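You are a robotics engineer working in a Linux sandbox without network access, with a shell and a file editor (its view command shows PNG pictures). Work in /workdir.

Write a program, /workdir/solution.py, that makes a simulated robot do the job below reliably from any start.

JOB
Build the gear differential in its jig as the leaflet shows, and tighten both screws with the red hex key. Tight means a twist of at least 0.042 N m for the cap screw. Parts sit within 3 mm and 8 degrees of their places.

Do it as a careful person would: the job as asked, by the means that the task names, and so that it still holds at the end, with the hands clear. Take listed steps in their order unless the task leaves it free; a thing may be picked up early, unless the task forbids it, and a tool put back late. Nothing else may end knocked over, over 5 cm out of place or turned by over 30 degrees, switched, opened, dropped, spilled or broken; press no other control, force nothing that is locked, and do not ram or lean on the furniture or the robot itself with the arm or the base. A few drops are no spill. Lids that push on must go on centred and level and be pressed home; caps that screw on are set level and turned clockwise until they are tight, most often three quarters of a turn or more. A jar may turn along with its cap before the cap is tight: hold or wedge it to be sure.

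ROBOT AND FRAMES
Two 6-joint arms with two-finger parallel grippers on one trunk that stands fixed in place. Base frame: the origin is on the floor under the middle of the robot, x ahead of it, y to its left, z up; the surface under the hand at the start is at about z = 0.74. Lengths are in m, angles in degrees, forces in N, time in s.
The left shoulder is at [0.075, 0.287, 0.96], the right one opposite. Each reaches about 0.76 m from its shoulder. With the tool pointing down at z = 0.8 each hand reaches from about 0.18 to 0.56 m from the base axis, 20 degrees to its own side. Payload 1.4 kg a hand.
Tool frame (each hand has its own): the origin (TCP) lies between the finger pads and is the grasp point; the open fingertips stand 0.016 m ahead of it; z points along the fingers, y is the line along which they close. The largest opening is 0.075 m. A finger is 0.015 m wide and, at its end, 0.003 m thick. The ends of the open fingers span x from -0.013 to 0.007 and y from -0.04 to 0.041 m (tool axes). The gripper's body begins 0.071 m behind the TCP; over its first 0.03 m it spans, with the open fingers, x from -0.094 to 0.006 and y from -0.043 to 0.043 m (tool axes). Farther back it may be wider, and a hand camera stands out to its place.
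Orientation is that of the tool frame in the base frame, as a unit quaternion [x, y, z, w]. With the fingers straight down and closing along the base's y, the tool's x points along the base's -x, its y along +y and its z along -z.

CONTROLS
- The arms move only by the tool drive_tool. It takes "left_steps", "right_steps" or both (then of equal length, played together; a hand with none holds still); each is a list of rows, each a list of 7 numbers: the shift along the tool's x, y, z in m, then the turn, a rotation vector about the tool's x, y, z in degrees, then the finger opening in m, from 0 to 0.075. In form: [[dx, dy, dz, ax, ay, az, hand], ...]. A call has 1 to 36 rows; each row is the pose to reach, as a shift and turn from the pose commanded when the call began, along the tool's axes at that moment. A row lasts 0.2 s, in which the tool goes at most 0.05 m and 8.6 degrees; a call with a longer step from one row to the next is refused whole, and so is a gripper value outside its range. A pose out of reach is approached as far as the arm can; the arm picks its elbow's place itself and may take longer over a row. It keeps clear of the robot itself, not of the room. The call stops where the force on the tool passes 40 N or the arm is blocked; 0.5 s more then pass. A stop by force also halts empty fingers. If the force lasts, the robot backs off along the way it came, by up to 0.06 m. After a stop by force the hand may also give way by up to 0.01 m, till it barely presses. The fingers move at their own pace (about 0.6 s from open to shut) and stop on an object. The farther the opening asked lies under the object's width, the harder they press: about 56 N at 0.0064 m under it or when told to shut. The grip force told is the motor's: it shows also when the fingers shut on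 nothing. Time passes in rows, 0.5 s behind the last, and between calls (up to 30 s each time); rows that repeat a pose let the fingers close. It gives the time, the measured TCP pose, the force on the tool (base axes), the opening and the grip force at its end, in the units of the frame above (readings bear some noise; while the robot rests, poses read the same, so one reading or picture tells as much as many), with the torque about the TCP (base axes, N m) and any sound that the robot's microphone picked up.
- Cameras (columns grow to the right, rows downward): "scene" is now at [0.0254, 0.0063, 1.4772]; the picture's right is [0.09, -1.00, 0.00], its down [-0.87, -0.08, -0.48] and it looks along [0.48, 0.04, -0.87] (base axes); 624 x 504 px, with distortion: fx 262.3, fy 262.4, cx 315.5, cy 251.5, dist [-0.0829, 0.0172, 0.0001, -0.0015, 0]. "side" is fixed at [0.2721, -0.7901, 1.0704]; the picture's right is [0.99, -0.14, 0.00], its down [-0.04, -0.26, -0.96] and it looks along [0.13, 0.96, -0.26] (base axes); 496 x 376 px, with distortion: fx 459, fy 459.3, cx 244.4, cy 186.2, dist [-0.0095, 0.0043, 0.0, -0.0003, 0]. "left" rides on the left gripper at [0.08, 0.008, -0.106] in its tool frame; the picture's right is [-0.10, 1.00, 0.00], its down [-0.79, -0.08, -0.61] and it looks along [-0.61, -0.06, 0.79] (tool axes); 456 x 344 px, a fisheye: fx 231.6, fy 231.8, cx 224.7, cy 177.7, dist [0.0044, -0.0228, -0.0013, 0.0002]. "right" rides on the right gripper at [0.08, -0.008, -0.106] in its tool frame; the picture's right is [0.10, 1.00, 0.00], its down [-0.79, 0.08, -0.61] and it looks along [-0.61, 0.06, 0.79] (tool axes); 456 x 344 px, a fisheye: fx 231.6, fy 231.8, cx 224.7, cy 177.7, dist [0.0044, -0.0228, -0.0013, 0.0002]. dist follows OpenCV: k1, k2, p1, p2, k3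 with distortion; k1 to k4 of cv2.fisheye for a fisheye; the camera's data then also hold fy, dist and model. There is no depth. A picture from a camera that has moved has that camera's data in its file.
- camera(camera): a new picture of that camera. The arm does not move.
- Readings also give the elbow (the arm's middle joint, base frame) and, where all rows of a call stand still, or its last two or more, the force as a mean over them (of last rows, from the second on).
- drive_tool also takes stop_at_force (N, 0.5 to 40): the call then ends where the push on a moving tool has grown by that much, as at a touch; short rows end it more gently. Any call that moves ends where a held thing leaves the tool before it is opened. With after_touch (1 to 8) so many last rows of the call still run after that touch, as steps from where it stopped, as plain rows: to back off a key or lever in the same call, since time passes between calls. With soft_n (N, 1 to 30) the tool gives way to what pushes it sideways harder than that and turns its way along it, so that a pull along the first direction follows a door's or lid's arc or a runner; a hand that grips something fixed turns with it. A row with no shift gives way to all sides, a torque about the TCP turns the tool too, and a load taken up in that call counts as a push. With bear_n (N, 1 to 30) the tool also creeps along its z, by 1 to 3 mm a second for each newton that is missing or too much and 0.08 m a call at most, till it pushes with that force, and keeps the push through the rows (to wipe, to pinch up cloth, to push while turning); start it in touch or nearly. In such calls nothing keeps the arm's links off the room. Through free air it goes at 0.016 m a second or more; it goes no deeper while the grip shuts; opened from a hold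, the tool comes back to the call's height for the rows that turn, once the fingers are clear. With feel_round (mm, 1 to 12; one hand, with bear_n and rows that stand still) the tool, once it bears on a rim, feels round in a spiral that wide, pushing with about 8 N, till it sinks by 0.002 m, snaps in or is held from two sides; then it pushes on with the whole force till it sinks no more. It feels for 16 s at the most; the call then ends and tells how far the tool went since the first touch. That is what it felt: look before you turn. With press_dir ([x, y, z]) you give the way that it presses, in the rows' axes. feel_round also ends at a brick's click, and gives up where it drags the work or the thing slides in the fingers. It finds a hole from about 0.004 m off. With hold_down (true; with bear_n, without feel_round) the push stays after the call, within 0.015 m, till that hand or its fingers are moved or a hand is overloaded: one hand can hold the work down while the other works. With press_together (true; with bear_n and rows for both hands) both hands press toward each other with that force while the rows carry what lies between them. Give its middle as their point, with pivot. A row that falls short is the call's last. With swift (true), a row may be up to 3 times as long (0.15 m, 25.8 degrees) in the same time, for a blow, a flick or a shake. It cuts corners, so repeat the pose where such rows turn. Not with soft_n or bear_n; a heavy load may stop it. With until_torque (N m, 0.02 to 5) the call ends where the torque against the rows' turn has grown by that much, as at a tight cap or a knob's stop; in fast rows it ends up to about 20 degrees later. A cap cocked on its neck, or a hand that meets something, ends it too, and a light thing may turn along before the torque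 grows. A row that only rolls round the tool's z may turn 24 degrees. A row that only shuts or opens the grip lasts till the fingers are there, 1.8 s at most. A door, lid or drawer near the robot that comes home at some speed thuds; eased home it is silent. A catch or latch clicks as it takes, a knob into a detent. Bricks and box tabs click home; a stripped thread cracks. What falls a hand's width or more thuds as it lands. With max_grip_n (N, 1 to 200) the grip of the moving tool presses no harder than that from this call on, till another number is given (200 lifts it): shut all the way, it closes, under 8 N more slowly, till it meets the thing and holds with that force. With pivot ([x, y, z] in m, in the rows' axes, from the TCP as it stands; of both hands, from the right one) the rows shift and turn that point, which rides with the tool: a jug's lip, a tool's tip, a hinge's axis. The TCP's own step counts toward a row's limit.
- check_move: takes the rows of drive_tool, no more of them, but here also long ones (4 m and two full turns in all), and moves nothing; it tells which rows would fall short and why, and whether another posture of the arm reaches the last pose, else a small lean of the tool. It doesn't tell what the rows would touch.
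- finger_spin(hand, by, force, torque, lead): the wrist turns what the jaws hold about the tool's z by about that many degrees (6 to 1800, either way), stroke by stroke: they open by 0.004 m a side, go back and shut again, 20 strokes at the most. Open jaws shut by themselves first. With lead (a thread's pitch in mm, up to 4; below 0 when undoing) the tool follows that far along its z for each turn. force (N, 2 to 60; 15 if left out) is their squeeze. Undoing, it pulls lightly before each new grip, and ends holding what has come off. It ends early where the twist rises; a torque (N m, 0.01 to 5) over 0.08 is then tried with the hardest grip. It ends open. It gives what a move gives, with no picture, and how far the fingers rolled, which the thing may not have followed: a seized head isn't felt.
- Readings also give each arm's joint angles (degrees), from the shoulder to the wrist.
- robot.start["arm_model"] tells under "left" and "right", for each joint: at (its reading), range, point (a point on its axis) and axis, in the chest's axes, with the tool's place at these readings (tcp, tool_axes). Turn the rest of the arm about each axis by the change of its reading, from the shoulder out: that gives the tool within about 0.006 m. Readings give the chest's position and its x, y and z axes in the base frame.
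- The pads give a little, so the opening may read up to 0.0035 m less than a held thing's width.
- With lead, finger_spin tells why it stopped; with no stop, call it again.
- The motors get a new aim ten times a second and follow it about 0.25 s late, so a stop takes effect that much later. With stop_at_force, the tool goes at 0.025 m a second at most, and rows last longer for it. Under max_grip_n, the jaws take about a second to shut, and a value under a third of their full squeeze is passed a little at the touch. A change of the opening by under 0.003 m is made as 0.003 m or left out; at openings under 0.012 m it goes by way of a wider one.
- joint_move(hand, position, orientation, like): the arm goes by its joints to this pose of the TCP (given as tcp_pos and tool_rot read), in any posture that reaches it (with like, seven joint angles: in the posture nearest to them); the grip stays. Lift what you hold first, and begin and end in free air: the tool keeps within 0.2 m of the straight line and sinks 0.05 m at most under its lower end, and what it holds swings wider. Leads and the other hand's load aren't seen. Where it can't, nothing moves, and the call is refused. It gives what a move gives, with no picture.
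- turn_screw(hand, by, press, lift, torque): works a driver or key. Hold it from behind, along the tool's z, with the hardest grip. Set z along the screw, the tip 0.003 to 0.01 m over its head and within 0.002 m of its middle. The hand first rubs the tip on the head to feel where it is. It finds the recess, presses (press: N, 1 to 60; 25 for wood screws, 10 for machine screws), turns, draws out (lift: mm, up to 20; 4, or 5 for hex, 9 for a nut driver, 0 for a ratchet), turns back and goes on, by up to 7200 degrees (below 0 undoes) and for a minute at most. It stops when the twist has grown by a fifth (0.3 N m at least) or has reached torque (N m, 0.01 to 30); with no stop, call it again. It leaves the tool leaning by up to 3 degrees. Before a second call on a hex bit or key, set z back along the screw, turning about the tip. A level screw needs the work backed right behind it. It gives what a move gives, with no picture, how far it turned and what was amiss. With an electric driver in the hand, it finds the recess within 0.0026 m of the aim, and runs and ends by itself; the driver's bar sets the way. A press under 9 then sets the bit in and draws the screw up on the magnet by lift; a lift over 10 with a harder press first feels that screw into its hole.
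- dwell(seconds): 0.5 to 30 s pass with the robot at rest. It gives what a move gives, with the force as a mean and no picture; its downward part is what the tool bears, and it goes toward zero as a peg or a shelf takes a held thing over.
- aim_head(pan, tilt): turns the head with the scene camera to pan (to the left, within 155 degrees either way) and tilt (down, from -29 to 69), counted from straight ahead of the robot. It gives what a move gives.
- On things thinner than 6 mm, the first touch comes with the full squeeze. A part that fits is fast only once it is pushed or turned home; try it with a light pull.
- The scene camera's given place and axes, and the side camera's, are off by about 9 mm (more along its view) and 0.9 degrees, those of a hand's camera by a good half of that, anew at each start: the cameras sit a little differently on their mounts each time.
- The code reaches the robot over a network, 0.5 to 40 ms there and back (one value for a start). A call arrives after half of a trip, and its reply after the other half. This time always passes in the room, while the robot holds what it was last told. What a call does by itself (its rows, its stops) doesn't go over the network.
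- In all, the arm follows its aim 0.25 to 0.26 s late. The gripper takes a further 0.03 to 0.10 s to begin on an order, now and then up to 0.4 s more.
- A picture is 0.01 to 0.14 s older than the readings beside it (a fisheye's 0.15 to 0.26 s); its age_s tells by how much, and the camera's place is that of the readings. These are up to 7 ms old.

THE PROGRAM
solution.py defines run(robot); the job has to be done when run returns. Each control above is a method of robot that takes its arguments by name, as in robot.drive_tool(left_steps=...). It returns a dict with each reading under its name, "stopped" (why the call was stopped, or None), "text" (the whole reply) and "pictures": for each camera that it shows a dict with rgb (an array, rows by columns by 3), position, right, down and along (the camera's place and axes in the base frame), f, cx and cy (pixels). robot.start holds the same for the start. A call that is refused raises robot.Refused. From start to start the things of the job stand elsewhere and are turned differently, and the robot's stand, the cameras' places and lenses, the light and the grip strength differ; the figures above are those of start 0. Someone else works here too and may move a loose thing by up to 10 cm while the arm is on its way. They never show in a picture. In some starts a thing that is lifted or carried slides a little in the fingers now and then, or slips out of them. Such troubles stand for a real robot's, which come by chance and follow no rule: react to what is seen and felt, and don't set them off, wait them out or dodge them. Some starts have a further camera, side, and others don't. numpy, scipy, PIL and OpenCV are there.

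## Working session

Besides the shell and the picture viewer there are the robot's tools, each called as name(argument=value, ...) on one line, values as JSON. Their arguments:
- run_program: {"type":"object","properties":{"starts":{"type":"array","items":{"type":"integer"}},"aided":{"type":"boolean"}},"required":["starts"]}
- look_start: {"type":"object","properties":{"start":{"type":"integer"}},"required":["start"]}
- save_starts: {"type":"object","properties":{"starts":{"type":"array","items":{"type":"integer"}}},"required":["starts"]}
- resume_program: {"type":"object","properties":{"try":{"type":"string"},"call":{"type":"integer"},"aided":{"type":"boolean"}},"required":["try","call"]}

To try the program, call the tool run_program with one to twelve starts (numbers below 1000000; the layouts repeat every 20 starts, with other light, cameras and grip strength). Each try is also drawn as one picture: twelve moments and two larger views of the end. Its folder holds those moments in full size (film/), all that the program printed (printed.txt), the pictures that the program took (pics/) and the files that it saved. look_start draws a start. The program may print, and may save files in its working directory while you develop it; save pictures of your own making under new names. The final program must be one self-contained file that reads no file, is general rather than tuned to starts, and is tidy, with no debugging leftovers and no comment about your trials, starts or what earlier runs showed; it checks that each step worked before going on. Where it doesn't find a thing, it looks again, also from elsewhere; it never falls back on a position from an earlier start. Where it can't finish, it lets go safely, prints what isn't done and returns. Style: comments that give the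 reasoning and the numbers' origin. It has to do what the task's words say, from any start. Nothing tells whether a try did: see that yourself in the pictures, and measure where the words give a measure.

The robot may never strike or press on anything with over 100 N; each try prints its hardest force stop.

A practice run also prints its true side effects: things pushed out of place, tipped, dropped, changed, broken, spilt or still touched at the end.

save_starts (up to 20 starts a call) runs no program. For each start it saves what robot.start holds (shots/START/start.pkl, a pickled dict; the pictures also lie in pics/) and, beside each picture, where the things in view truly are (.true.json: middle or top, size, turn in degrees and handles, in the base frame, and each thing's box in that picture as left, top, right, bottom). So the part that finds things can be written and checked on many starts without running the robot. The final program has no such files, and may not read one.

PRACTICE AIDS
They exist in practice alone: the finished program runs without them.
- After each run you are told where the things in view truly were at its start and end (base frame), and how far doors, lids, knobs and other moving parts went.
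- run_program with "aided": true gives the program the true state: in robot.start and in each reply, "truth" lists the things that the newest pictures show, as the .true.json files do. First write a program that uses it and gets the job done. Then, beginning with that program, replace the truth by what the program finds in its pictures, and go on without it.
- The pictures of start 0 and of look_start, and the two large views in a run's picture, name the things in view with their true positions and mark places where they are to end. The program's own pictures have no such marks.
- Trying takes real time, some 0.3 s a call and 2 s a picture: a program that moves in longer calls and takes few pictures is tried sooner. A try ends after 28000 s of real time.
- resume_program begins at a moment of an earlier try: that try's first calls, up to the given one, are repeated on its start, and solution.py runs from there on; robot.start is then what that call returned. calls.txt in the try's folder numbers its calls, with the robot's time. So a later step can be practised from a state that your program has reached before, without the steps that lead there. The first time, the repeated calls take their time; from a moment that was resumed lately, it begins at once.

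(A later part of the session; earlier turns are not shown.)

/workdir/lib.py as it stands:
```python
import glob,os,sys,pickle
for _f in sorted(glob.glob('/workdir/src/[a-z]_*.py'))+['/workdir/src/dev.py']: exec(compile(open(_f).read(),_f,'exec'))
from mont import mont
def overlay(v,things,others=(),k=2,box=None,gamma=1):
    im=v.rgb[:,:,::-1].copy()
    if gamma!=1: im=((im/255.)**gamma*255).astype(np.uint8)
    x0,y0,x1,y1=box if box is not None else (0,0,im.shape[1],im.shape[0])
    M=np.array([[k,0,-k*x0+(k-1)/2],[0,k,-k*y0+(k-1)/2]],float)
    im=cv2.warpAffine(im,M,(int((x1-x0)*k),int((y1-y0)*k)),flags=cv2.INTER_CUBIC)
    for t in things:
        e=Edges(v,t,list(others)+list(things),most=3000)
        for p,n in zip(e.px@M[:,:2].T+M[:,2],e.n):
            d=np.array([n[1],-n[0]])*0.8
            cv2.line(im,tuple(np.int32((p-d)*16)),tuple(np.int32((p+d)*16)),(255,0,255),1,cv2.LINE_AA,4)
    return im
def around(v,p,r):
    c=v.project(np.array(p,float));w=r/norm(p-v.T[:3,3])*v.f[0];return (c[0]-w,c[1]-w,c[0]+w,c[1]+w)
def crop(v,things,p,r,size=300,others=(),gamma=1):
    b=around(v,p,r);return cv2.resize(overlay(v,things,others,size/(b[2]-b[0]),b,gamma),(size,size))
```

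```bash
cd /workdir; sed -n 1,75p src/e_world.py; sed -n 108,219p src/e_world.py; sed -n 56,68p src/k_fit.py; sed -n 61,119p src/g_cell.py
```

```text
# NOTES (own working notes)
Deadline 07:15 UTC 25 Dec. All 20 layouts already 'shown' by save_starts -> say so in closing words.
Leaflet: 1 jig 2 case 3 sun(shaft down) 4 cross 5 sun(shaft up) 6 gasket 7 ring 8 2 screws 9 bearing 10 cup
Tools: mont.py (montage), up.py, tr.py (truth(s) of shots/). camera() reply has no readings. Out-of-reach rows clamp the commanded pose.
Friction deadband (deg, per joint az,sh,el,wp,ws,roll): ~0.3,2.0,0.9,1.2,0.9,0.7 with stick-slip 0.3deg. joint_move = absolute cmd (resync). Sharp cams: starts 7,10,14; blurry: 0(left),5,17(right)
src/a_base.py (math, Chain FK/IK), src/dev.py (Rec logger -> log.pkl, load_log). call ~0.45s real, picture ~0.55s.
Pictures right after a move are STALE (arm still moving): need ~0.4-0.5 s extra hold/dwell. Link-vs-motor backlash only ~+-0.1deg. Pulses (1 row, amp 1.4-2x band, from centred cmd) give 0.1-0.5deg steps (slope ~0.45); azimuth needs static edge drive. Dither leaves 0.1-0.5deg.


# ---------------------------------------------------------------------------- where things truly are

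class Arm:
    """One arm's readings, and the corrections that turn them into true places.

    The corrections are joint offsets (0-5), the shoulder's place (6-11), the camera's seat (12-17), sag under
    the arm's weight (18-21) and a slack (22-27) for the rest, which holds near the present pose only.
    """

    SLACK = np.r_[[0.8 * MM] * 3, [0.15 * RAD] * 3]
    DOUBT = np.r_[[2.5 * RAD] * 6, [10 * MM] * 3, [0.3 * RAD] * 3, 4 * MM, 3 * MM, 6 * MM, [0.35 * RAD] * 3,
                  [0.8 * RAD] * 4, SLACK]

    def __init__(self, start, name):
        self.name, self.chain, self.fix = name, Chain(start, name), np.zeros(len(self.DOUBT))
        self.fix[18:22] = np.array([0.4, 0, 0.4, 1.0]) * RAD  # the usual sag of a level link
        self.opening = self.fingers = None
        self.read(start)
        self.seat = inv(self.chain.fk(self.q)) @ View(start["pictures"][name]).told

    def read(self, reply):
        told = frame(reply[self.name + "_tcp_pos"], Rotation.from_quat(reply[self.name + "_tool_rot"]).as_matrix())
        joints = self.chain.joints(reply[self.name + "_joint angles"])
        # The joint readings are rounded to 0.1 degree, 0.7 mm at the tool; the tool's place is read more finely.
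        J, weight = self.chain.jacobian(joints), np.diag([1e4] * 3 + [5e2] * 3)
        self.q = joints + np.linalg.lstsq(np.r_[weight @ J, 2e3 * np.eye(6)],
                                          np.r_[weight @ gap(told, self.chain.fk(joints)), np.zeros(6)], rcond=None)[0]
        self.force = np.array(reply[self.name + "_ft_force"])
        self.torque = np.array(reply[self.name + "_wrist_torque"])  #dev
        opening = reply[self.name + "_opening"]
        if self.opening is None or abs(opening - self.opening) > 0.15 * MM:
            self.opening, self.fingers = opening, finger_shape(opening)

    def bend(self, q, fix):
        fore, pitch = math.sin(q[1] + q[2] - self.chain.crank), q[1] + q[2] + q[3]
        return fix[:6] + [0, fix[18] * math.sin(q[1]) + fix[19] * fore, fix[20] * fore,
                          fix[21] * math.sin(pitch), 0.7 * fix[21] * math.sin(q[4]) * math.cos(pitch), 0]

    def stand(self, fix):
        return nudge(frame(self.chain.base), fix[6:12]) @ frame(-self.chain.base)

    def tool(self, q=None, fix=None):
        q, fix = self.q if q is None else q, self.fix if fix is None else fix
        return nudge(self.stand(fix) @ self.chain.fk(q + self.bend(q, fix)), fix[22:])

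    def eye(self, fix=None):
        """The camera in the tool's frame."""
        return self.seat @ nudge(np.eye(4), (self.fix if fix is None else fix)[12:18])

    def joints_for(self, T, margin=3 * RAD):
        """The readings at which the tool is truly at T; None if they are not well within the arm's range."""
        q = self.chain.ik(inv(self.stand(self.fix)) @ nudge(T, -self.fix[22:]))
        if q is None:
            return None
        q = q - self.bend(q - self.bend(q, self.fix), self.fix)
        # Near the stretched elbow small steps of the tool need large ones of the joints.
        fine = (q > self.chain.lo + margin).all() and (q < self.chain.hi - margin).all() and q[2] > self.chain.crank + 4 * margin
        return q if fine else None

    def leverage(self, about, camera=False):
        """How each correction shifts (at the point `about`) and turns what rides on the tool or on the camera."""
        def pose(fix):
            return self.tool(fix=fix) @ self.eye(fix) if camera else self.tool(fix=fix)
        T = pose(self.fix)
        steps = np.array([pose(self.fix + 1e-6 * e) for e in np.eye(len(self.fix))]) @ inv(T) - np.eye(4)
        return np.r_[(steps[:, :3] @ np.r_[about, 1]).T, steps[:, (2, 0, 1), (1, 2, 0)].T] / 1e-6

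    def body(self, T=None, fingers=None):
        T = self.tool() if T is None else T
        return [Thing(self.name + " fingers", fingers or self.fingers, T), Thing(self.name + " palm", PALM, T),
                Thing(self.name + " lens", LENS, T @ self.seat)]


        self.grips.pop(name, None)

    def held(self, arm):
        return next((self.things[name] for name, (a, _) in self.grips.items() if a is arm), None)

    def shake(self, arm, size=1.0):
        """Widens the doubt about an arm's joint offsets and slack, so that a picture can set them right again."""
        s = self.slot[arm.name]
        self.P[s, s] += np.diag(np.r_[[0.8 * RAD] * 6, np.zeros(16), [4 * MM] * 3, [RAD] * 3] ** 2) * size ** 2

    def state(self):
        return self.P.copy(), [arm.fix.copy() for arm in self.arms], [t.T for t in self.things.values()], dict(self.grips)

    def restore(self, state):
        self.P, fixes, places, self.grips = state
        for arm, fix in zip(self.arms, fixes):
            arm.fix = fix
        for thing, T in zip(self.things.values(), places):
            thing.T = T

    def read(self, reply):
        self.time = reply["t"]
        for arm in self.arms:
            before = arm.q
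            arm.read(reply)
            way = np.abs(arm.q - before) @ [1, 1, 1, 0.6, 0.6, 0.3]
            # The slack is forgotten over some 25 degrees of joint travel, and play shows at the least movement.
            keep = math.exp(-way / (25 * RAD) - 0.02 * min(1, way / (0.7 * RAD)))
            s = slice(self.slot[arm.name].stop - 6, self.slot[arm.name].stop)
            arm.fix[22:] *= keep
            self.P[s] *= keep
            self.P[:, s] *= keep
            self.P[s, s] += np.diag(arm.SLACK ** 2) * (1 - keep ** 2)
        self.carry()

    def carry(self):
        for name, (arm, grip) in self.grips.items():
            self.things[name].T = arm.tool() @ grip

    def correct(self, A, S, found, left):
        """Takes in that the quantity A x, of covariance S, was `found`, with the covariance `left`."""
        K = self.P @ A.T @ np.linalg.inv(S)
        self.P -= K @ (S - left) @ K.T
        x = K @ found
        for arm in self.arms:
            arm.fix += x[self.slot[arm.name]]
        for name, thing in self.things.items():
            mid = frame(thing.shape.mid)
            step = mid @ nudge(np.eye(4), x[self.slot[name]]) @ inv(mid)
            thing.T = thing.T @ step
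            if name in self.grips:
                self.grips[name] = self.grips[name][0], self.grips[name][1] @ step
        self.carry()

    def leverage(self, thing, about):
        """How the state shifts (at the point `about`) and turns a thing."""
        A = np.zeros((6, len(self.P)))
        if thing.name in self.slot:
            R = thing.T[:3, :3]
            A[:, self.slot[thing.name]] = np.block([[R, np.cross(R.T, about - thing.centre()).T], [0 * R, R]])
        arm = self.grips[thing.name][0] if thing.name in self.grips else next(
            (a for a in self.arms if thing.name == a.name + " fingers"), None)
        if arm:
            A[:, self.slot[arm.name]] = arm.leverage(about)
        return A

    def scene(self, arm):
        """Everything that `arm`'s camera can see or that can hide something from it."""
        return list(self.things.values()) + [t for a in self.arms for t in a.body()[:1 if a is arm else 3]]

    def orient(self, arm, view, marks):
        """Finds the camera roughly from all marks at once, while its place is too vague for any single one."""
        A = np.zeros((6, len(self.P)))
        A[:, self.slot[arm.name]] = arm.leverage(view.T[:3, 3], True)
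        S = A @ self.P @ A.T
        if S[3:, 3:].trace() < (0.8 * RAD) ** 2:
            return True
        if locate_camera(view, marks, self.scene(arm), S)[0] < 0.4:
            return False
        noise = spread(3, 0.6)
        self.correct(A, S + noise, gap(view.T, arm.tool() @ arm.eye()), 0 * S)
        return True

    def measure(self, arm, view, thing, need):
        """Fits one thing in a picture and takes that in if at least the share `need` of its edges shows.

        Returns that share, or None if too little of the thing can be seen from there to tell.
        """
        view.T, scene, centre = arm.tool() @ arm.eye(), self.scene(arm), thing.centre()
        ray = centre - view.T[:3, 3]
        if unit(ray) @ view.T[:3, 2] < 0.25:
            return None
        edges = Edges(view, thing, scene)
        if edges.clean.sum() < 10:
            return None
        A = self.leverage(thing, centre)
        A[:, self.slot[arm.name]] -= arm.leverage(centre, True)
        # Blur and glare move outlines by some tenths of a pixel: that mostly looks like another distance.
        pixel, size = norm(ray) / view.f[0], 2 * edges.px.std(0).max() + 3
        S = A @ self.P @ A.T + spread(0.12 * pixel / MM, 0.25 / size / RAD)
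        S[:3, :3] += np.outer(ray, ray) * (0.3 / size) ** 2
        flow = edges.motion(centre)
        vague = math.sqrt(np.einsum("nij,jk,nik->", flow, S, flow) / len(flow))
        trial = thing.at(thing.T)
        score, left = fit_thing(trial, [view], scene, S, (None, 3, 2, 2) if vague > 2 else (3, 2))
        mid = frame(thing.shape.mid)
        found = gap(trial.T @ mid, thing.T @ mid)
        self.last = found, vague, found @ np.linalg.solve(S, found)  #dev
        if score >= need:
            self.correct(A, S, found, left)
            view.T = arm.tool() @ arm.eye()
        return score
    def unsettle(self, turn=0.8):
        """Allows for the case's play in the jig, a millimetre and two or three degrees, after it was touched."""
        for name in self.firm[len(MARKS):]:
            self.world.loosen(self.things[name], spread([0.5, 0.5, 0.05], [0.05, 0.05, turn]))

    def hover(self, hand, goal, foot, allow, height):
        """Brings the tool to `height` over the pose `goal`, on the arc along which touch_down will take it there.

        `foot` is the point of the held thing that has to be exact.
        """
        point = apply(goal @ self.load(hand)[1], foot)
        way = hand.downward(point)
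        hand.settle(lifted(goal, way * height / way[2]), point + way * height / way[2], allow)
    def picture(self, hand):
        if self.world.time > self.deadline:
            raise Spoilt("it takes too long")
        view = View(self.robot.camera(camera=hand.name)["pictures"][hand.name])
        view.T = hand.tool() @ hand.eye()
        # The gripper's rails hide all below a third of a focal length; the lens's circle ends at 0.98.
        y, x = np.indices(view.free.shape)
        view.free[(y > view.c[1] + 0.3 * view.f[1]) | (np.hypot(x - view.c[0], y - view.c[1]) > 0.96 * view.f[0])] = 0
        view.balance()
        return view

    def steady(self, hand, view, firm):
        """Finds a picture's camera by firm things. Returns the share of its edges that each visible one shows."""
        view.T, scores = hand.tool() @ hand.eye(), {}
        if self.world.orient(hand, view, firm):
            for thing in firm:
                self.world.last = None  #dev
                scores[thing.name] = self.world.measure(hand, view, thing, FIRM)
                view.last[thing.name] = self.world.last  #dev
        return {name: score for name, score in scores.items() if score is not None}

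    def look(self, hand, *wanted):
        """Takes a picture, finds its camera by the firm things, then measures the wanted ones. Returns the view."""
        view, world = self.picture(hand), self.world
        eye = world.slot[hand.name].start + 12
        if world.P.diagonal()[eye:eye + 3].max() > (0.6 * MM) ** 2 and not world.held(hand):
            world.measure(hand, view, hand.body()[0], 0.4)
        away = {self.things[name]: norm(self.things[name].centre() - view.T[:3, 3]) for name in self.firm}
        firm = [t for t in away if t not in wanted and (t.name in MARKS or away[t] < 0.26)]
        firm.sort(key=lambda t: away[t] / math.sqrt(t.shape.radius))
        view.last = {}  #dev
        before, scores = world.state(), self.steady(hand, view, firm)
        # A poor match may mean that the arm is farther off than was thought, so it gets a wider search.
        if mean(scores) < 0.55:
            first = world.state()
            world.restore(before)
            world.shake(hand)
            wider = self.steady(hand, view, firm)
            print("   relocate", scores and round(mean(scores), 2), round(mean(wider), 2))  #dev
            if mean(wider) > max(FIRM, mean(scores) + 0.1):
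                scores = wider
            else:
                world.restore(first)
        view.scores, view.steady = scores, max(scores.values(), default=0) >= FIRM
        # The boards lie loose, so one that fails to match where the jig does may have been pushed.
        for board in (t for t in firm if scores.get(t.name, 1) < 0.25 and t.name in MARKS and scores.get("jig", 0) > 0.55):
            before = world.state()
            world.loosen(board, spread([10, 10, 0], [0, 0, 5]))
            if (world.measure(hand, view, board, 0.6) or 0) < 0.6:
                world.restore(before)
            else: print("   BOARD MOVED", board.name, world.last[0] * SC)  #dev
        for thing in wanted:
            world.last = None  #dev
            scores[thing.name] = world.measure(hand, view, thing, 0.28 if view.steady else 0.5)
            view.last[thing.name] = world.last  #dev
        view.T, view.own, view.cache = hand.tool() @ hand.eye(), world.scene(hand)[len(self.things):], {}
        dev_look(self, hand, view, wanted)  #dev
        return view
```

```bash
cd /workdir && sed -n 1,200p show.py | head -50; awk '/^plan key/{on=1} on' runs/039_start146/out.txt | sed -n 1,44p | cut -c1-210; sed -n 1,200p src/dev.py | grep -n -A8 "def dev_screw"
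```

```text
"""show.py run ids|all|a-b [-r radius_mm (0: whole picture)] [-n no overlay] [-s size] [-c cols] [-t thing]"""
from lib import *
import argparse
a=argparse.ArgumentParser();a.add_argument('run');a.add_argument('ids',nargs='*');a.add_argument('-r',type=float,default=45);a.add_argument('-n',action='store_true')
a.add_argument('-s',type=int,default=320);a.add_argument('-c',type=int,default=4);a.add_argument('-t');a.add_argument('-o',default='view/a.png');a.add_argument('-b',action='store_true');a.add_argument('-g',type=float,default=0.8);a.add_argument('-z',type=float,default=0);a=a.parse_args()
d=glob.glob('runs/%s*'%a.run)[0];have=sorted(int(os.path.basename(f)[:4]) for f in glob.glob(d+'/v/*.pkl'))
ids=[]
for s in a.ids or ['0-99999']:
    lo,hi=(s.split('-')*2)[:2];ids+=[i for i in have if int(lo)<=i<=int(hi)]
ims=[]
for i in ids:
    v,th,wanted,tool=dev_load(d+'/v/%04d.pkl'%i);T={t.name:t for t in th}
    for plain in([True,False] if a.b else [a.n]):
        draw=[] if plain else th+v.own[:1]+[t for t in v.own if 'fingers' in t.name]
        if a.r==0: im=overlay(v,draw,k=a.s/320,box=(0,0,456,270),gamma=a.g)
        else:
            n=a.t or (wanted[0] if wanted else 'jig');im=crop(v,draw,(T[n].centre() if n in T else T['jig'].centre())+a.z*1e-3*Z,a.r*1e-3,a.s,gamma=a.g)
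        cv2.putText(im,str(i),(3,14),0,0.5,(0,0,255),1);ims.append(im)
mont(ims,a.o,1,a.c);print(ids)
plan key left 9.48 [-39.  61.  63.   2.  32.  23.] [-39.  60.  63.   3.  32.  23.] 0.045 bend 49 49 lean 60 [ 0. -0. -4.] to [ 520. -149.  758.] tilt 0
 look 537 left flange board 0.95|key 0.72 [ 0.6 -0.2  0.1 -0.1 -0.2  0.6] v1.6 m2 
 look 539 left flange board 0.95|key 0.79 [-0.2  0.7  0.5  0.4 -0.3 -0.1] v0.9 m4 
  settle 1 [-0.82 -1.26  0.14  0.45  0.11 -0.17]
 look 542 left flange board 0.95|key 0.72 [-0.1  0.2  0.1  0.2 -0.1 -0.3] v0.9 m1 
  settle 2 [ 0.1   0.38 -0.54 -1.26  1.05 -1.1 ]
 look 545 left flange board 0.94|key 0.69 [ 0.3 -0.  -0.   0.   0.2 -0. ] v0.8 m3 
  settle 3 [ 0.    0.3  -0.54 -0.56  0.97 -1.02]
gripped 0.0131 [-0.2 -0.2  0.5  0.6 -0.9  1. ]
 look 550 left flange board 0.96 
 look 552 left flange board 0.95 
in hand 0.0131 [  0.6   0.9   0.  -12.8  -0.5  -7.5]
 look 554 left ring 0.76|flange board 0.93 
 look 556 left jig 0.82|ring 0.77|case 0.81|flange board 0.92 
 look 558 right flange board 0.92|jig 0.78|gear board 0.96|key 0.94 [ 1.3  1.6 -0.7 -0.8 -0.1  0.4] v3.4 m2 
 look 559 left jig 0.82|ring 0.77|case 0.80|flange board 0.92 
   observed [ 0.4 -0.3  0.6 -0.7 -0.   0.4] at point [0.4 0.2 0.6]
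 look 562 left ring 0.72|gear board 0.96 
 look 564 right flange board 0.92|jig 0.57|gear board 0.92|key 0.89 [-0.3  1.8 -0.2  0.9  0.4  0.5] v1.1 m3 
 look 565 left ring 0.71|gear board 0.95 
   observed [-0.6  1.1  0.4  0.9  0.4  0.5] at point [-0.4  0.6  0.4]
sweep first screw left [217.  97.]
 look 568 left ring 0.76|gear board 0.94 
  settle 7 [ 0.49  0.37  0.97 -0.99  0.99 -0.11]
 look 578 left ring 0.70|gear board 0.93 
 feel  220  220 top -1.2 shift [0.  1.8 0. ] hover [ 1.6 -1.4  4.1] read [ 0.2  0.7 -0.5] off [ 0.5  1.  -0. ] drift [0. 0. 0.]
   misses 1 run 0.00
    truth [('cap', 0.815, 59.0, 0), ('red', 0.872, 39.0, 1)]
 look 582 left ring 0.67|gear board 0.93 
  settle gives up 5 [ 0.15  0.    0.7  -0.28 -0.25  0.31]
 look 589 left ring 0.71|gear board 0.88 
 feel  220  220 top -1.2 shift [0. 0. 0.] hover [ 0.5 -0.5  1.5] read [-0.6 -0.7 -0.8] off [0.3 0.1 0.1] drift [0. 0. 0.]
   misses 2 run 0.00
    truth [('cap', 0.815, 59.0, 0), ('red', 0.874, 39.0, 1)]
 look 592 left gear board 0.94|ring 0.72 
  settle 7 [ 0.02 -0.3  -0.15  2.04 -1.31  0.38]
 look 602 left gear board 0.96|ring 0.70 
 feel  196  196 top -1.1 shift [0. 0. 0.] hover [ 0.7 -0.4  2.3] read [-0.2  0.2 -1.1] off [ 0.6  0.1 -0.4] drift [0.1 0.  0. ]
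   misses 3 run 0.00
    truth [('cap', 0.815, 59.0, 0), ('red', 0.873, 15.0, 4)]
 look 605 left gear board 0.96|ring 0.74|flange board 0.94 
  settle gives up 2 [-0.27  0.1   0.82 -0.17  0.4  -1.3 ]
 look 609 left jig 0.80|gear board 0.98|ring 0.73|flange board 0.95 
 feel  180  181 top -1.2 shift [0. 0. 0.] hover [ 0.9 -0.5  1.4] read [-0.5 -0.2 -1.1] off [ 0.4 -0.2  0.1] drift [0.2 0.  0. ]
98:def dev_screw(cell,name):
99-    p=cell.head(name);o=[t for t in getattr(cell.robot,'last_truth',[]) if t['name']=='red hex key' or t['name']=='cap screw' and norm(np.array(t['centre'][:2])-apply(dev_off(cell),p)[:2])<.01]
100-    if o: print('    truth',[(t['name'][:3],t['centre'][2],t['yaw'],t['tilt']) for t in o])
```

```bash
cd /workdir && python3 show.py 039_start146 558 564 578 589 609 -r 0 -b -s 420 -c 4 && cp view/a.png view/b.png && python3 show.py 039_start146 558 564 578 589 609 -r 22 -t "first screw" -z 12 -b -s 300 -c 4; awk '/^plan key/{on=1} on' runs/039_start146/out.txt | grep -A1 -B0 "look.*right" | sed -n 7,24p | cut -c1-170
```

```text
[558, 564, 578, 589, 609]
[558, 564, 578, 589, 609]
 look 662 right flange board 0.92|jig 0.79|gear board 0.97|key 0.95 [ 0.3  1.4 -2.1  0.   0.7 -0. ] v3.3 m2 
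 look 663 left ring 0.74|flange board 0.93 
--
 look 668 right flange board 0.93|jig 0.69|gear board 0.93|key 0.86 [-0.1  1.5 -0.1 -0.1  0.5  0.4] v1.0 m3 
 look 669 left ring 0.72|gear board 0.95 
--
 look 753 right flange board 0.93|jig 0.78|gear board 0.96|key 0.94 [ 0.7  1.4 -1.8  0.1  0.4 -0.1] v3.3 m2 
 look 754 left ring 0.72|flange board 0.93 
--
 look 759 right flange board 0.93|jig 0.68|gear board 0.94|key 0.88 [ 0.4  1.5 -0.1 -0.1  0.3  0.2] v1.0 m2 
 look 760 left ring 0.73|gear board 0.95 
--
 look 813 right flange board 0.92|jig 0.77|gear board 0.96|key 0.95 [ 0.3  1.4 -1.7  0.1  0.5 -0. ] v3.3 m1 
 look 814 left ring 0.74|flange board 0.93 
--
 look 819 right flange board 0.93|jig 0.66|gear board 0.93|key 0.88 [ 0.7  1.7 -0.3 -0.2  0.4  0.3] v0.9 m3 
 look 820 left ring 0.74|gear board 0.92 
--
```

View /workdir/view/b.png

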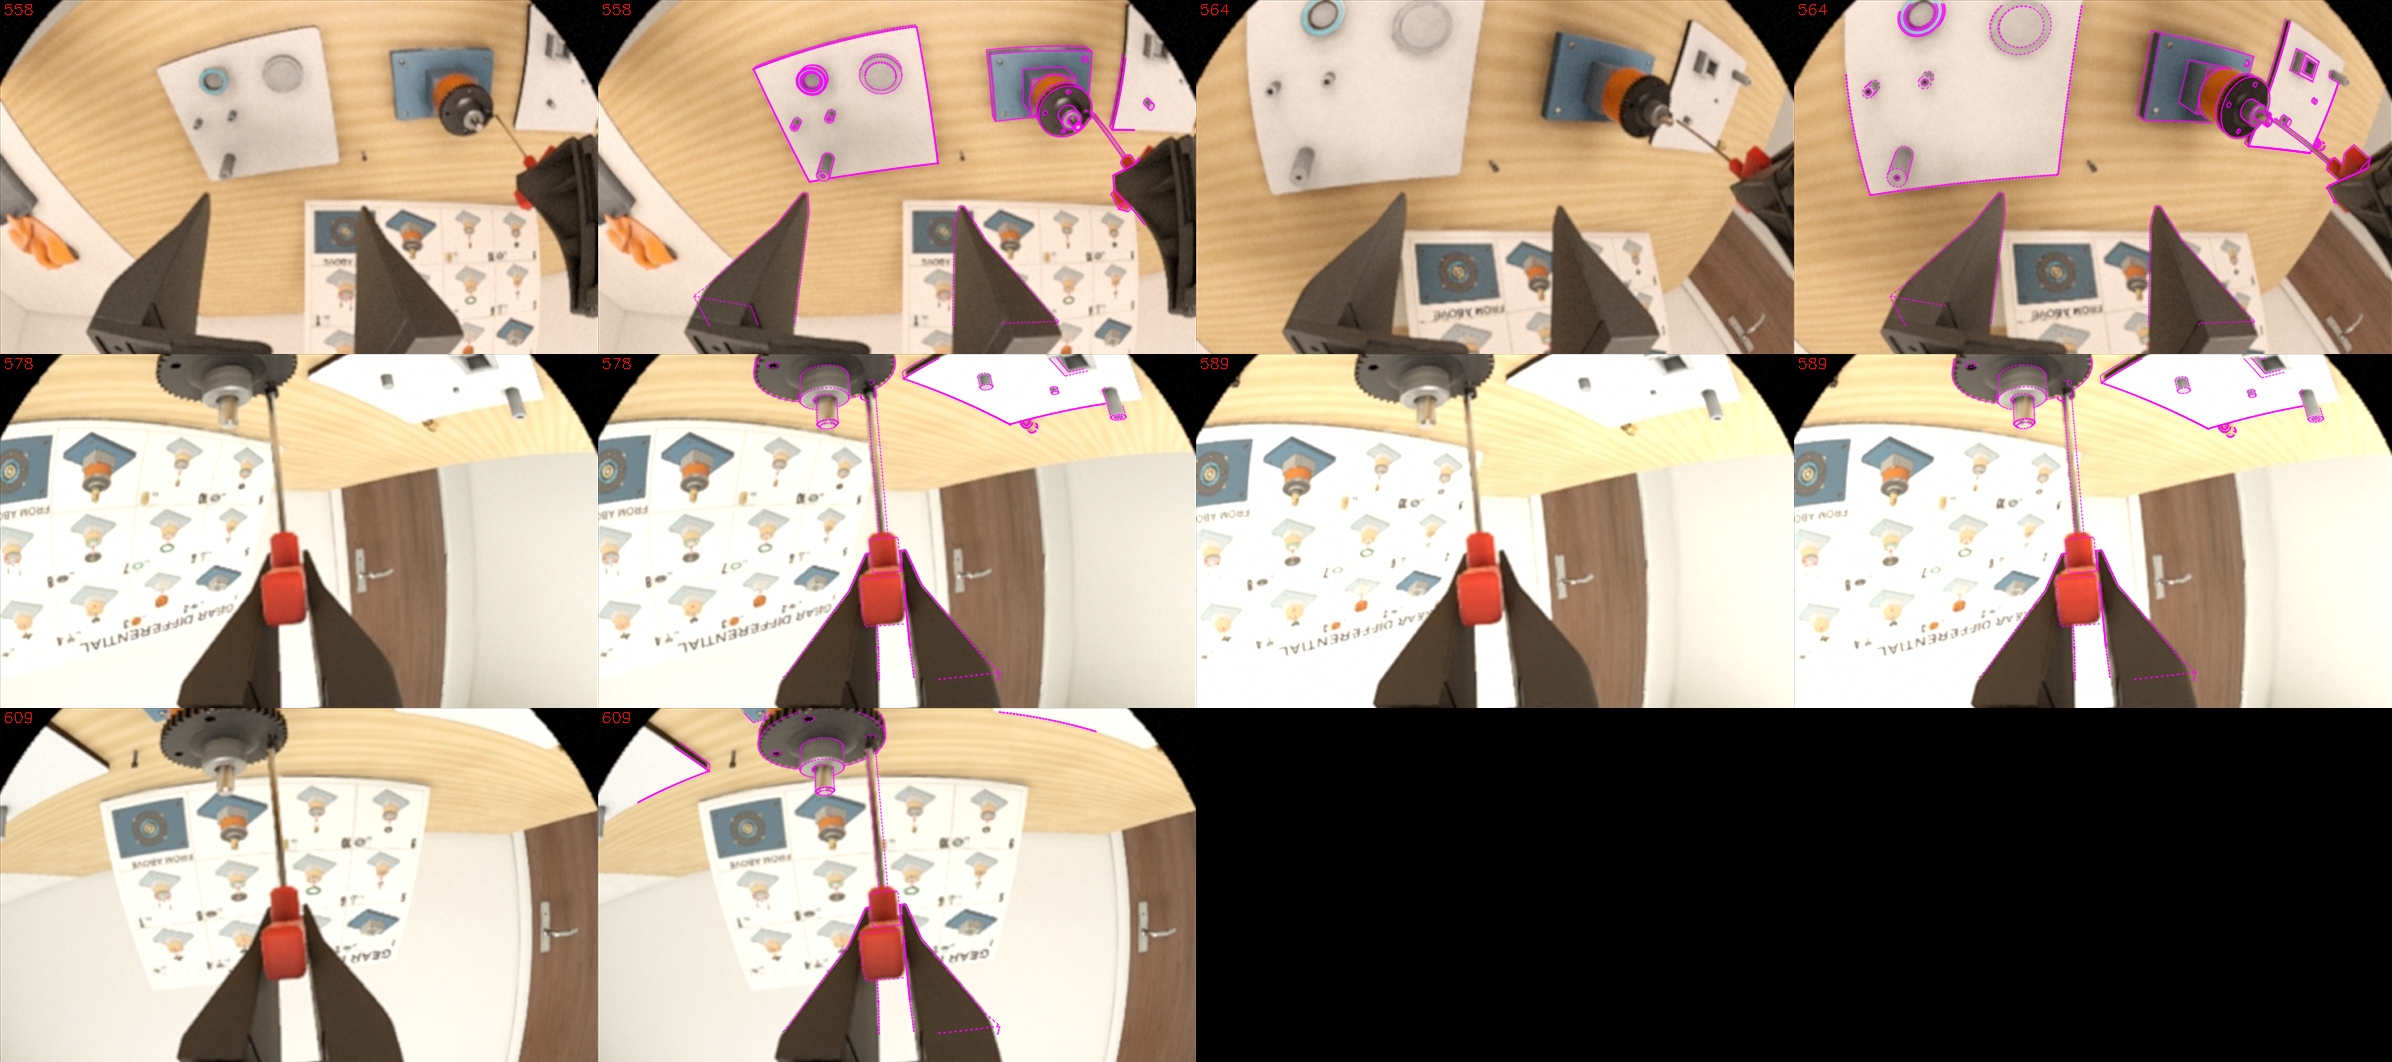

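View /workdir/view/a.png

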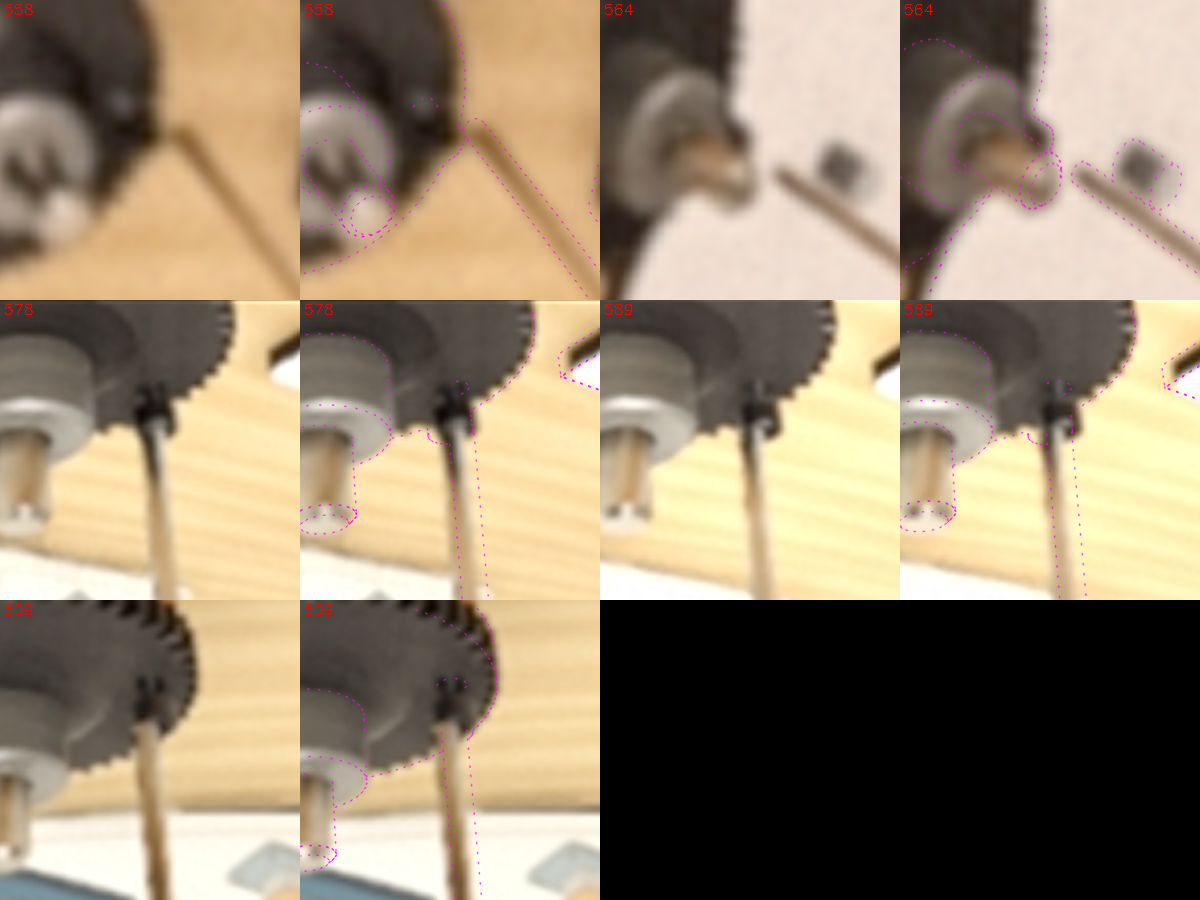

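```bash
cd /workdir && f(){ python3 ks.py 039_start$1 $2 $3 | sed -E 's/ +c[0-9]+\/[-0-9]+\/[0-9]+ r[0-9]+\/[-0-9]+\/([0-9]+)/ T\1/; s/ t-[0-9.]+//; s/ rd[^ ]+//; s/observed \[[^]]*\] at point/obs/; s/\/[0-9]+ s/ s/' | grep -v "^sweep" | cut -c1-90 | paste -sd'\n'; }; echo 148; f 148 0 22; echo 149; f 149 0 16; f 149 52 68; echo 154; f 154 0 30
```

```text
148
plan key left 8.51 [-37. 64. 56. 16. 46. 37.] [-37. 63. 55. 18. 46. 37.] 0.029 bend 42 41 
crept 4.49 [2.6 2. 0.9] 433
obs [ 5.3 -2. -2.7]
obs [ 0.2 0.5 -0.1]
1 a220 s0.0,1.8 hv1.3,-1.1,5.0 OFF 0.9,1.1,-2.2 | T2
2 a220 s0.0,0.0 hv0.3,-0.1,1.6 OFF 1.0,1.4,0.0 | T1
3 a220 s0.0,0.0 hv0.5,-0.2,2.0 OFF 1.1,1.5,-0.1 | T1
4 a220 s0.0,0.0 hv0.5,-0.4,2.6 OFF 0.8,0.3,2.3 | T2
5 a198 s0.0,0.0 hv0.5,-0.6,1.7 OFF 0.0,-0.5,0.8 | T2
6 a220 s-0.2,0.0 hv0.7,-0.5,2.9 OFF -0.4,-0.1,0.1 | T3
7 a184 s0.0,0.0 hv0.7,0.1,1.7 OFF 0.0,0.3,0.3 | T2
8 a206 s0.0,0.2 hv0.4,-0.5,2.2 OFF -0.3,-0.4,-0.3 | T3
9 a178 s0.0,0.0 hv0.6,-0.1,1.8 OFF 0.2,0.4,0.0 | T2
obs [-1. 0.6 -0.2]
obs [-0.3 0.2 0.2]
10 a204 s0.0,1.8 hv1.5,-1.1,5.3 OFF 0.7,1.3,-2.3 | T3
obs [-0.1 0.1 -0.2]
obs [0.1 0.1 0.3]
11 a220 s0.0,1.8 hv1.4,-1.0,4.8 OFF 0.5,2.1,-2.2 | T1
obs [-0.2 0.3 -0.2]
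obs [0.1 0.2 0.1]
12 a220 s0.0,1.8 hv1.3,-1.1,5.3 OFF -1.1,2.9,0.1 | T2
13 a220 s0.0,0.0 hv0.4,-0.3,2.2 OFF -0.4,-0.0,0.1 | T2
14 a200 s0.0,0.2 hv0.8,-0.3,1.8 OFF 0.3,1.1,-0.1 | T1
15 a182 s0.0,-0.2 hv0.6,-0.3,1.6 OFF -0.4,0.3,0.2 | T2
16 a202 s0.2,-0.2 hv0.6,-0.6,2.7 OFF -0.9,-0.4,-0.1 | T3
17 a178 s0.2,-0.5 hv0.7,-0.2,2.6 OFF -0.5,-0.1,0.1 | T3
crept 0.98 [-0.4 0.5 -1.3] 383
18 a220 s0.5,-0.2 hv0.3,-0.6,3.1 OFF 0.0,-0.9,0.4 | T2
19 a200 s0.5,-0.2 hv0.7,-0.4,2.3 OFF -0.3,1.4,-2.3 | 2.1,-0.9,0.1 lag 0.7 T1
20 a218 s-0.2,1.2 hv0.6,-0.8,2.7 OFF -0.5,0.7,0.1 | T2
21 a218 s-0.2,1.5 hv0.6,-0.5,2.9 OFF -0.2,2.0,-2.4 | 2.5,-0.7,0.4 lag 0.5 T1
149
plan key left 8.78 [-35. 67. 51. 14. 40. 32.] [-35. 67. 50. 17. 40. 31.] 0.029 bend 38 36 
obs [0.2 0.6 0.7]
obs [ 0.1 0.2 -0.4]
1 a222 s-0.0,1.8 hv1.4,-1.2,4.9 OFF 0.9,0.9,0.2 | T1
2 a222 s0.0,0.0 hv0.6,-0.6,1.9 OFF 0.3,-0.2,-0.1 | T1
3 a198 s0.0,0.0 hv0.9,-0.4,2.8 OFF -0.1,0.1,-0.3 | T3
4 a180 s0.0,0.0 hv0.7,-0.2,1.5 OFF 0.4,-0.6,-0.1 | T1
5 a222 s-0.2,0.0 hv0.5,-0.3,2.4 OFF 0.0,-1.1,0.1 | T2
6 a222 s-0.2,0.2 hv0.6,-0.2,2.1 OFF -0.2,-0.4,0.1 | T3
7 a206 s0.0,0.0 hv0.5,-0.6,2.4 OFF 0.6,0.3,-0.1 | T2
8 a182 s0.0,0.2 hv0.5,-0.4,1.5 OFF -0.2,0.1,-0.0 | T1
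9 a222 s-0.2,0.5 hv0.6,-0.4,2.4 OFF -0.1,0.4,-0.1 | T2
obs [-0.8 0.7 -0.1]
obs [ 0.3 0.1 -0.1]
10 a202 s-0.0,1.8 hv1.5,-0.8,5.1 OFF 0.1,1.5,-2.4 | T3
obs [-0.6 0.5 -0.2]
obs [ 0.4 0. -0.1]
11 a202 s-0.0,1.8 hv1.3,-1.2,5.3 OFF -0.3,1.3,-2.6 | T2
obs [-0. 0.3 -0.3]
obs [ 0.2 -0. 0.1]
12 a202 s-0.0,1.8 hv1.4,-1.0,5.7 OFF 0.1,1.5,-2.7 | T2
obs [-0.9 0.5 -0. ]
obs [0.6 0. 0.1]
13 a202 s-0.0,1.8 hv1.5,-1.4,4.7 OFF 0.5,1.2,-2.6 | T2
obs [-0.2 0.4 -0.3]
crept 3.89 [-1.5 1.8 -4.9] 489
obs [ 2.3 1.7 -0.9]
14 a202 s-0.0,1.8 hv1.5,-1.0,4.7 OFF 0.5,1.7,-2.2 | T1
15 a202 s0.0,0.0 hv0.9,-0.3,2.7 OFF 1.4,0.3,2.5 | T2
52 a220 s-0.8,1.0 hv0.8,-0.6,3.0 OFF 0.1,1.5,-2.3 | 2.8,2.0,0.0 lag 2.2 T2
=== CHECKPOINT first screw tight call 1127 t 1758.6 real 2822 cpu 192 MB 316
crept 0.80 [ 0.4 -2.2 -3. ] 506
obs [-1.1 0.5 -3.6]
obs [ 0.5 0.3 -0.7]
53 a214 s0.0,-1.8 hv1.3,-0.9,5.1 OFF -5.9,-1.8,-7.8 | T3
54 a214 s0.0,-1.8 hv1.4,-0.7,5.4 OFF -0.3,-1.5,0.3 | T1
55 a214 s0.0,0.0 hv0.6,-0.3,2.3 OFF -0.2,-0.3,-0.2 | T1
56 a190 s0.0,0.0 hv0.6,-0.3,2.5 OFF 0.4,0.9,-0.1 | T3
57 a178 s0.0,0.0 hv0.5,-0.6,3.0 OFF 0.8,1.1,-0.2 | T3
58 a196 s0.0,0.0 hv0.3,-0.6,2.9 OFF -5.2,-0.5,-8.2 | T3
59 a196 s0.0,-1.8 hv1.4,-1.0,4.7 OFF -4.2,-2.4,-7.8 | T2
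60 a196 s0.0,-1.8 hv1.5,-1.0,4.8 OFF -4.3,-1.6,-7.8 | T2
61 a196 s0.0,-1.8 hv1.1,-1.1,5.8 OFF -3.9,-1.1,-8.0 | T2
obs [-0.8 0.5 -0.1]
obs [ 0.4 0.2 -0.2]
62 a196 s0.0,-1.8 hv1.2,-0.9,5.1 OFF 0.3,-1.4,-0.0 | T2
63 a196 s0.0,0.0 hv0.4,-0.4,2.4 OFF 0.2,-0.1,0.0 | T1
64 a174 s0.0,0.0 hv0.6,-0.3,1.4 OFF 1.2,0.9,0.0 | T2
65 a176 s0.0,-0.2 hv0.4,-0.5,2.9 OFF -4.0,0.1,-7.9 | T4
66 a176 s0.0,-1.8 hv1.3,-1.1,5.1 OFF -2.8,-0.3,-7.9 | T3
obs [-0.5 0.2 0.1]
obs [ 0.3 0.1 -0.1]
67 a176 s0.0,-1.8 hv1.3,-0.8,5.7 OFF 0.5,-1.4,-0.0 | T3
154
plan key right 6.86 [ 13. 20. 128. -12. -7. -9.] [ 13. 18. 128. -10. -7. -9.] 0.029 bend 1
crept 1.17 [ 0.3 -2.5 -2.5] 455
obs [1.8 1.2 0.1]
obs [-1.5 0.1 -0.2]
1 a470 s0.0,1.8 hv1.2,0.9,5.3 OFF -1.5,2.8,-0.9 | T3
2 a470 s0.0,0.0 hv0.6,0.5,1.9 OFF -2.3,-0.2,-8.0 | T3
obs [ 0.7 0.5 -0.1]
obs [-0.4 -0.1 0.1]
3 a474 s0.0,1.8 hv1.1,0.8,3.9 OFF -1.8,0.2,-8.9 | T3
obs [-0.6 -0.8 0.3]
obs [-0.1 0. -0.2]
4 a474 s0.0,1.8 hv1.1,0.6,5.7 OFF -2.6,-0.5,-8.9 | T4
obs [ 0.5 0.5 -0.1]
obs [-0.4 -0.2 -0.1]
5 a472 s0.0,1.8 hv0.9,1.1,5.4 OFF -1.7,0.2,-9.1 | T4
obs [-0.2 -0.3 0.1]
obs [-0.1 -0. -0.1]
6 a474 s0.0,1.8 hv1.0,0.8,4.8 OFF -2.0,-0.1,-9.0 | T4
obs [ 0.9 1. -0.3]
obs [-0.2 -0.3 0.1]
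crept 0.62 [-0.9 0.3 -1.6] 503
7 a472 s0.0,1.8 hv0.8,1.0,5.2 OFF -1.8,1.2,-9.5 | T6
obs [-0.3 -0.5 0.1]
obs [-0.1 -0.1 -0.1]
8 a474 s0.0,1.8 hv1.1,0.9,5.6 OFF -2.0,-0.5,-9.2 | T6
obs [-0.5 -0.8 0.2]
crept 0.72 [0.7 0.7 2. ] 491
obs [ 0.2 -0.1 -0.1]
9 a474 s0.0,1.8 hv1.0,0.8,6.1 OFF -2.2,-0.4,-9.2 | T5
obs [-5.4 -6.5 2.5]
crept 0.90 [-1.4 -0.6 -3.9] 414
obs [ 1.5 -0.7 -0.3]
crept 0.77 [0.9 0.4 2.9] 414
10 a472 s0.0,1.8 hv1.1,0.9,5.6 OFF -0.9,0.3,-8.3 | T3
crept 0.94 [ 0.7 -0.3 -0.4] 413
obs [ 3.4 3.3 -0.5]
crept 0.99 [-1.6 0.3 -1.4] 450
crept 0.87 [-0.9 -0.5 -2.2] 448
obs [ 0.1 -0.1 -0.1]
11 a472 s0.0,1.8 hv1.1,0.7,5.2 OFF 0.2,1.9,-0.5 | T1
12 a472 s0.0,0.0 hv0.4,0.5,3.1 OFF -0.1,0.4,-1.1 | T1
crept 1.11 [-1.6 -1.1 -4.4] 444
13 a450 s0.0,0.0 hv0.3,0.3,0.9 OFF 0.1,0.6,-2.2 | -2.9,1.3,0.5 lag 1.0 T0
14 a470 s0.0,0.2 hv0.6,0.5,2.7 OFF -0.1,0.6,-2.3 | -2.8,1.2,-0.3 lag 1.4 T1
15 a470 s0.0,0.2 hv0.3,0.2,2.5 OFF -0.3,0.0,-2.3 | -2.7,1.4,0.0 lag 1.1 T1
16 a468 s-0.2,0.2 hv-0.2,1.0,1.3 OFF -0.2,0.6,-1.0 | T1
17 a468 s-0.2,0.0 hv0.6,0.4,2.1 OFF -0.5,0.1,-1.8 | -2.5,1.2,-0.2 lag 0.9 T1
18 a470 s-0.2,-0.2 hv0.3,0.3,1.2 OFF -0.4,0.9,-0.5 | T1
19 a470 s-0.2,-0.2 hv0.4,0.5,2.0 OFF -1.1,-0.4,0.8 | T0
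20 a470 s-0.2,-0.2 hv0.7,0.2,3.4 OFF -0.4,-0.6,0.4 | T1
crept 0.80 [-0.7 -1. -2.5] 439
21 a466 s-0.2,0.0 hv0.6,0.4,2.3 OFF -0.5,1.1,-2.5 | -2.7,0.9,0.2 lag 1.0 T1
22 a468 s-0.2,0.0 hv0.5,0.2,1.6 OFF -0.7,0.2,-2.5 | -2.4,1.6,0.1 lag 1.0 T1
crept 0.96 [-0.8 -1.1 -3.1] 433
23 a468 s-0.5,0.0 hv0.5,0.1,1.8 OFF -1.0,0.3,-2.6 | -2.8,1.3,-0.2 lag 1.0 T1
24 a470 s-0.8,-0.2 hv0.4,0.5,2.9 OFF -0.0,-0.8,-0.2 | T1
25 a468 s-0.8,0.0 hv0.6,0.2,1.7 OFF -1.0,0.4,-2.5 | -2.6,1.2,-0.0 lag 0.9 T1
26 a468 s-0.8,0.0 hv0.4,0.5,2.8 OFF -1.0,0.5,-2.6 | -2.9,1.4,-0.2 lag 1.0 T1
crept 0.68 [-0.9 -1.8 -3.7] 421
27 a468 s-1.0,0.0 hv0.6,0.2,2.5 OFF -1.0,0.3,-2.4 | -2.5,1.7,0.0 lag 0.9 T1
28 a470 s-1.0,-0.2 hv0.5,0.3,2.9 OFF -1.1,0.5,-2.4 | -2.9,1.6,-0.2 lag 0.8 T1
29 a468 s-0.8,-0.2 hv0.3,0.3,2.7 OFF -0.7,-0.8,-0.0 | T1
```

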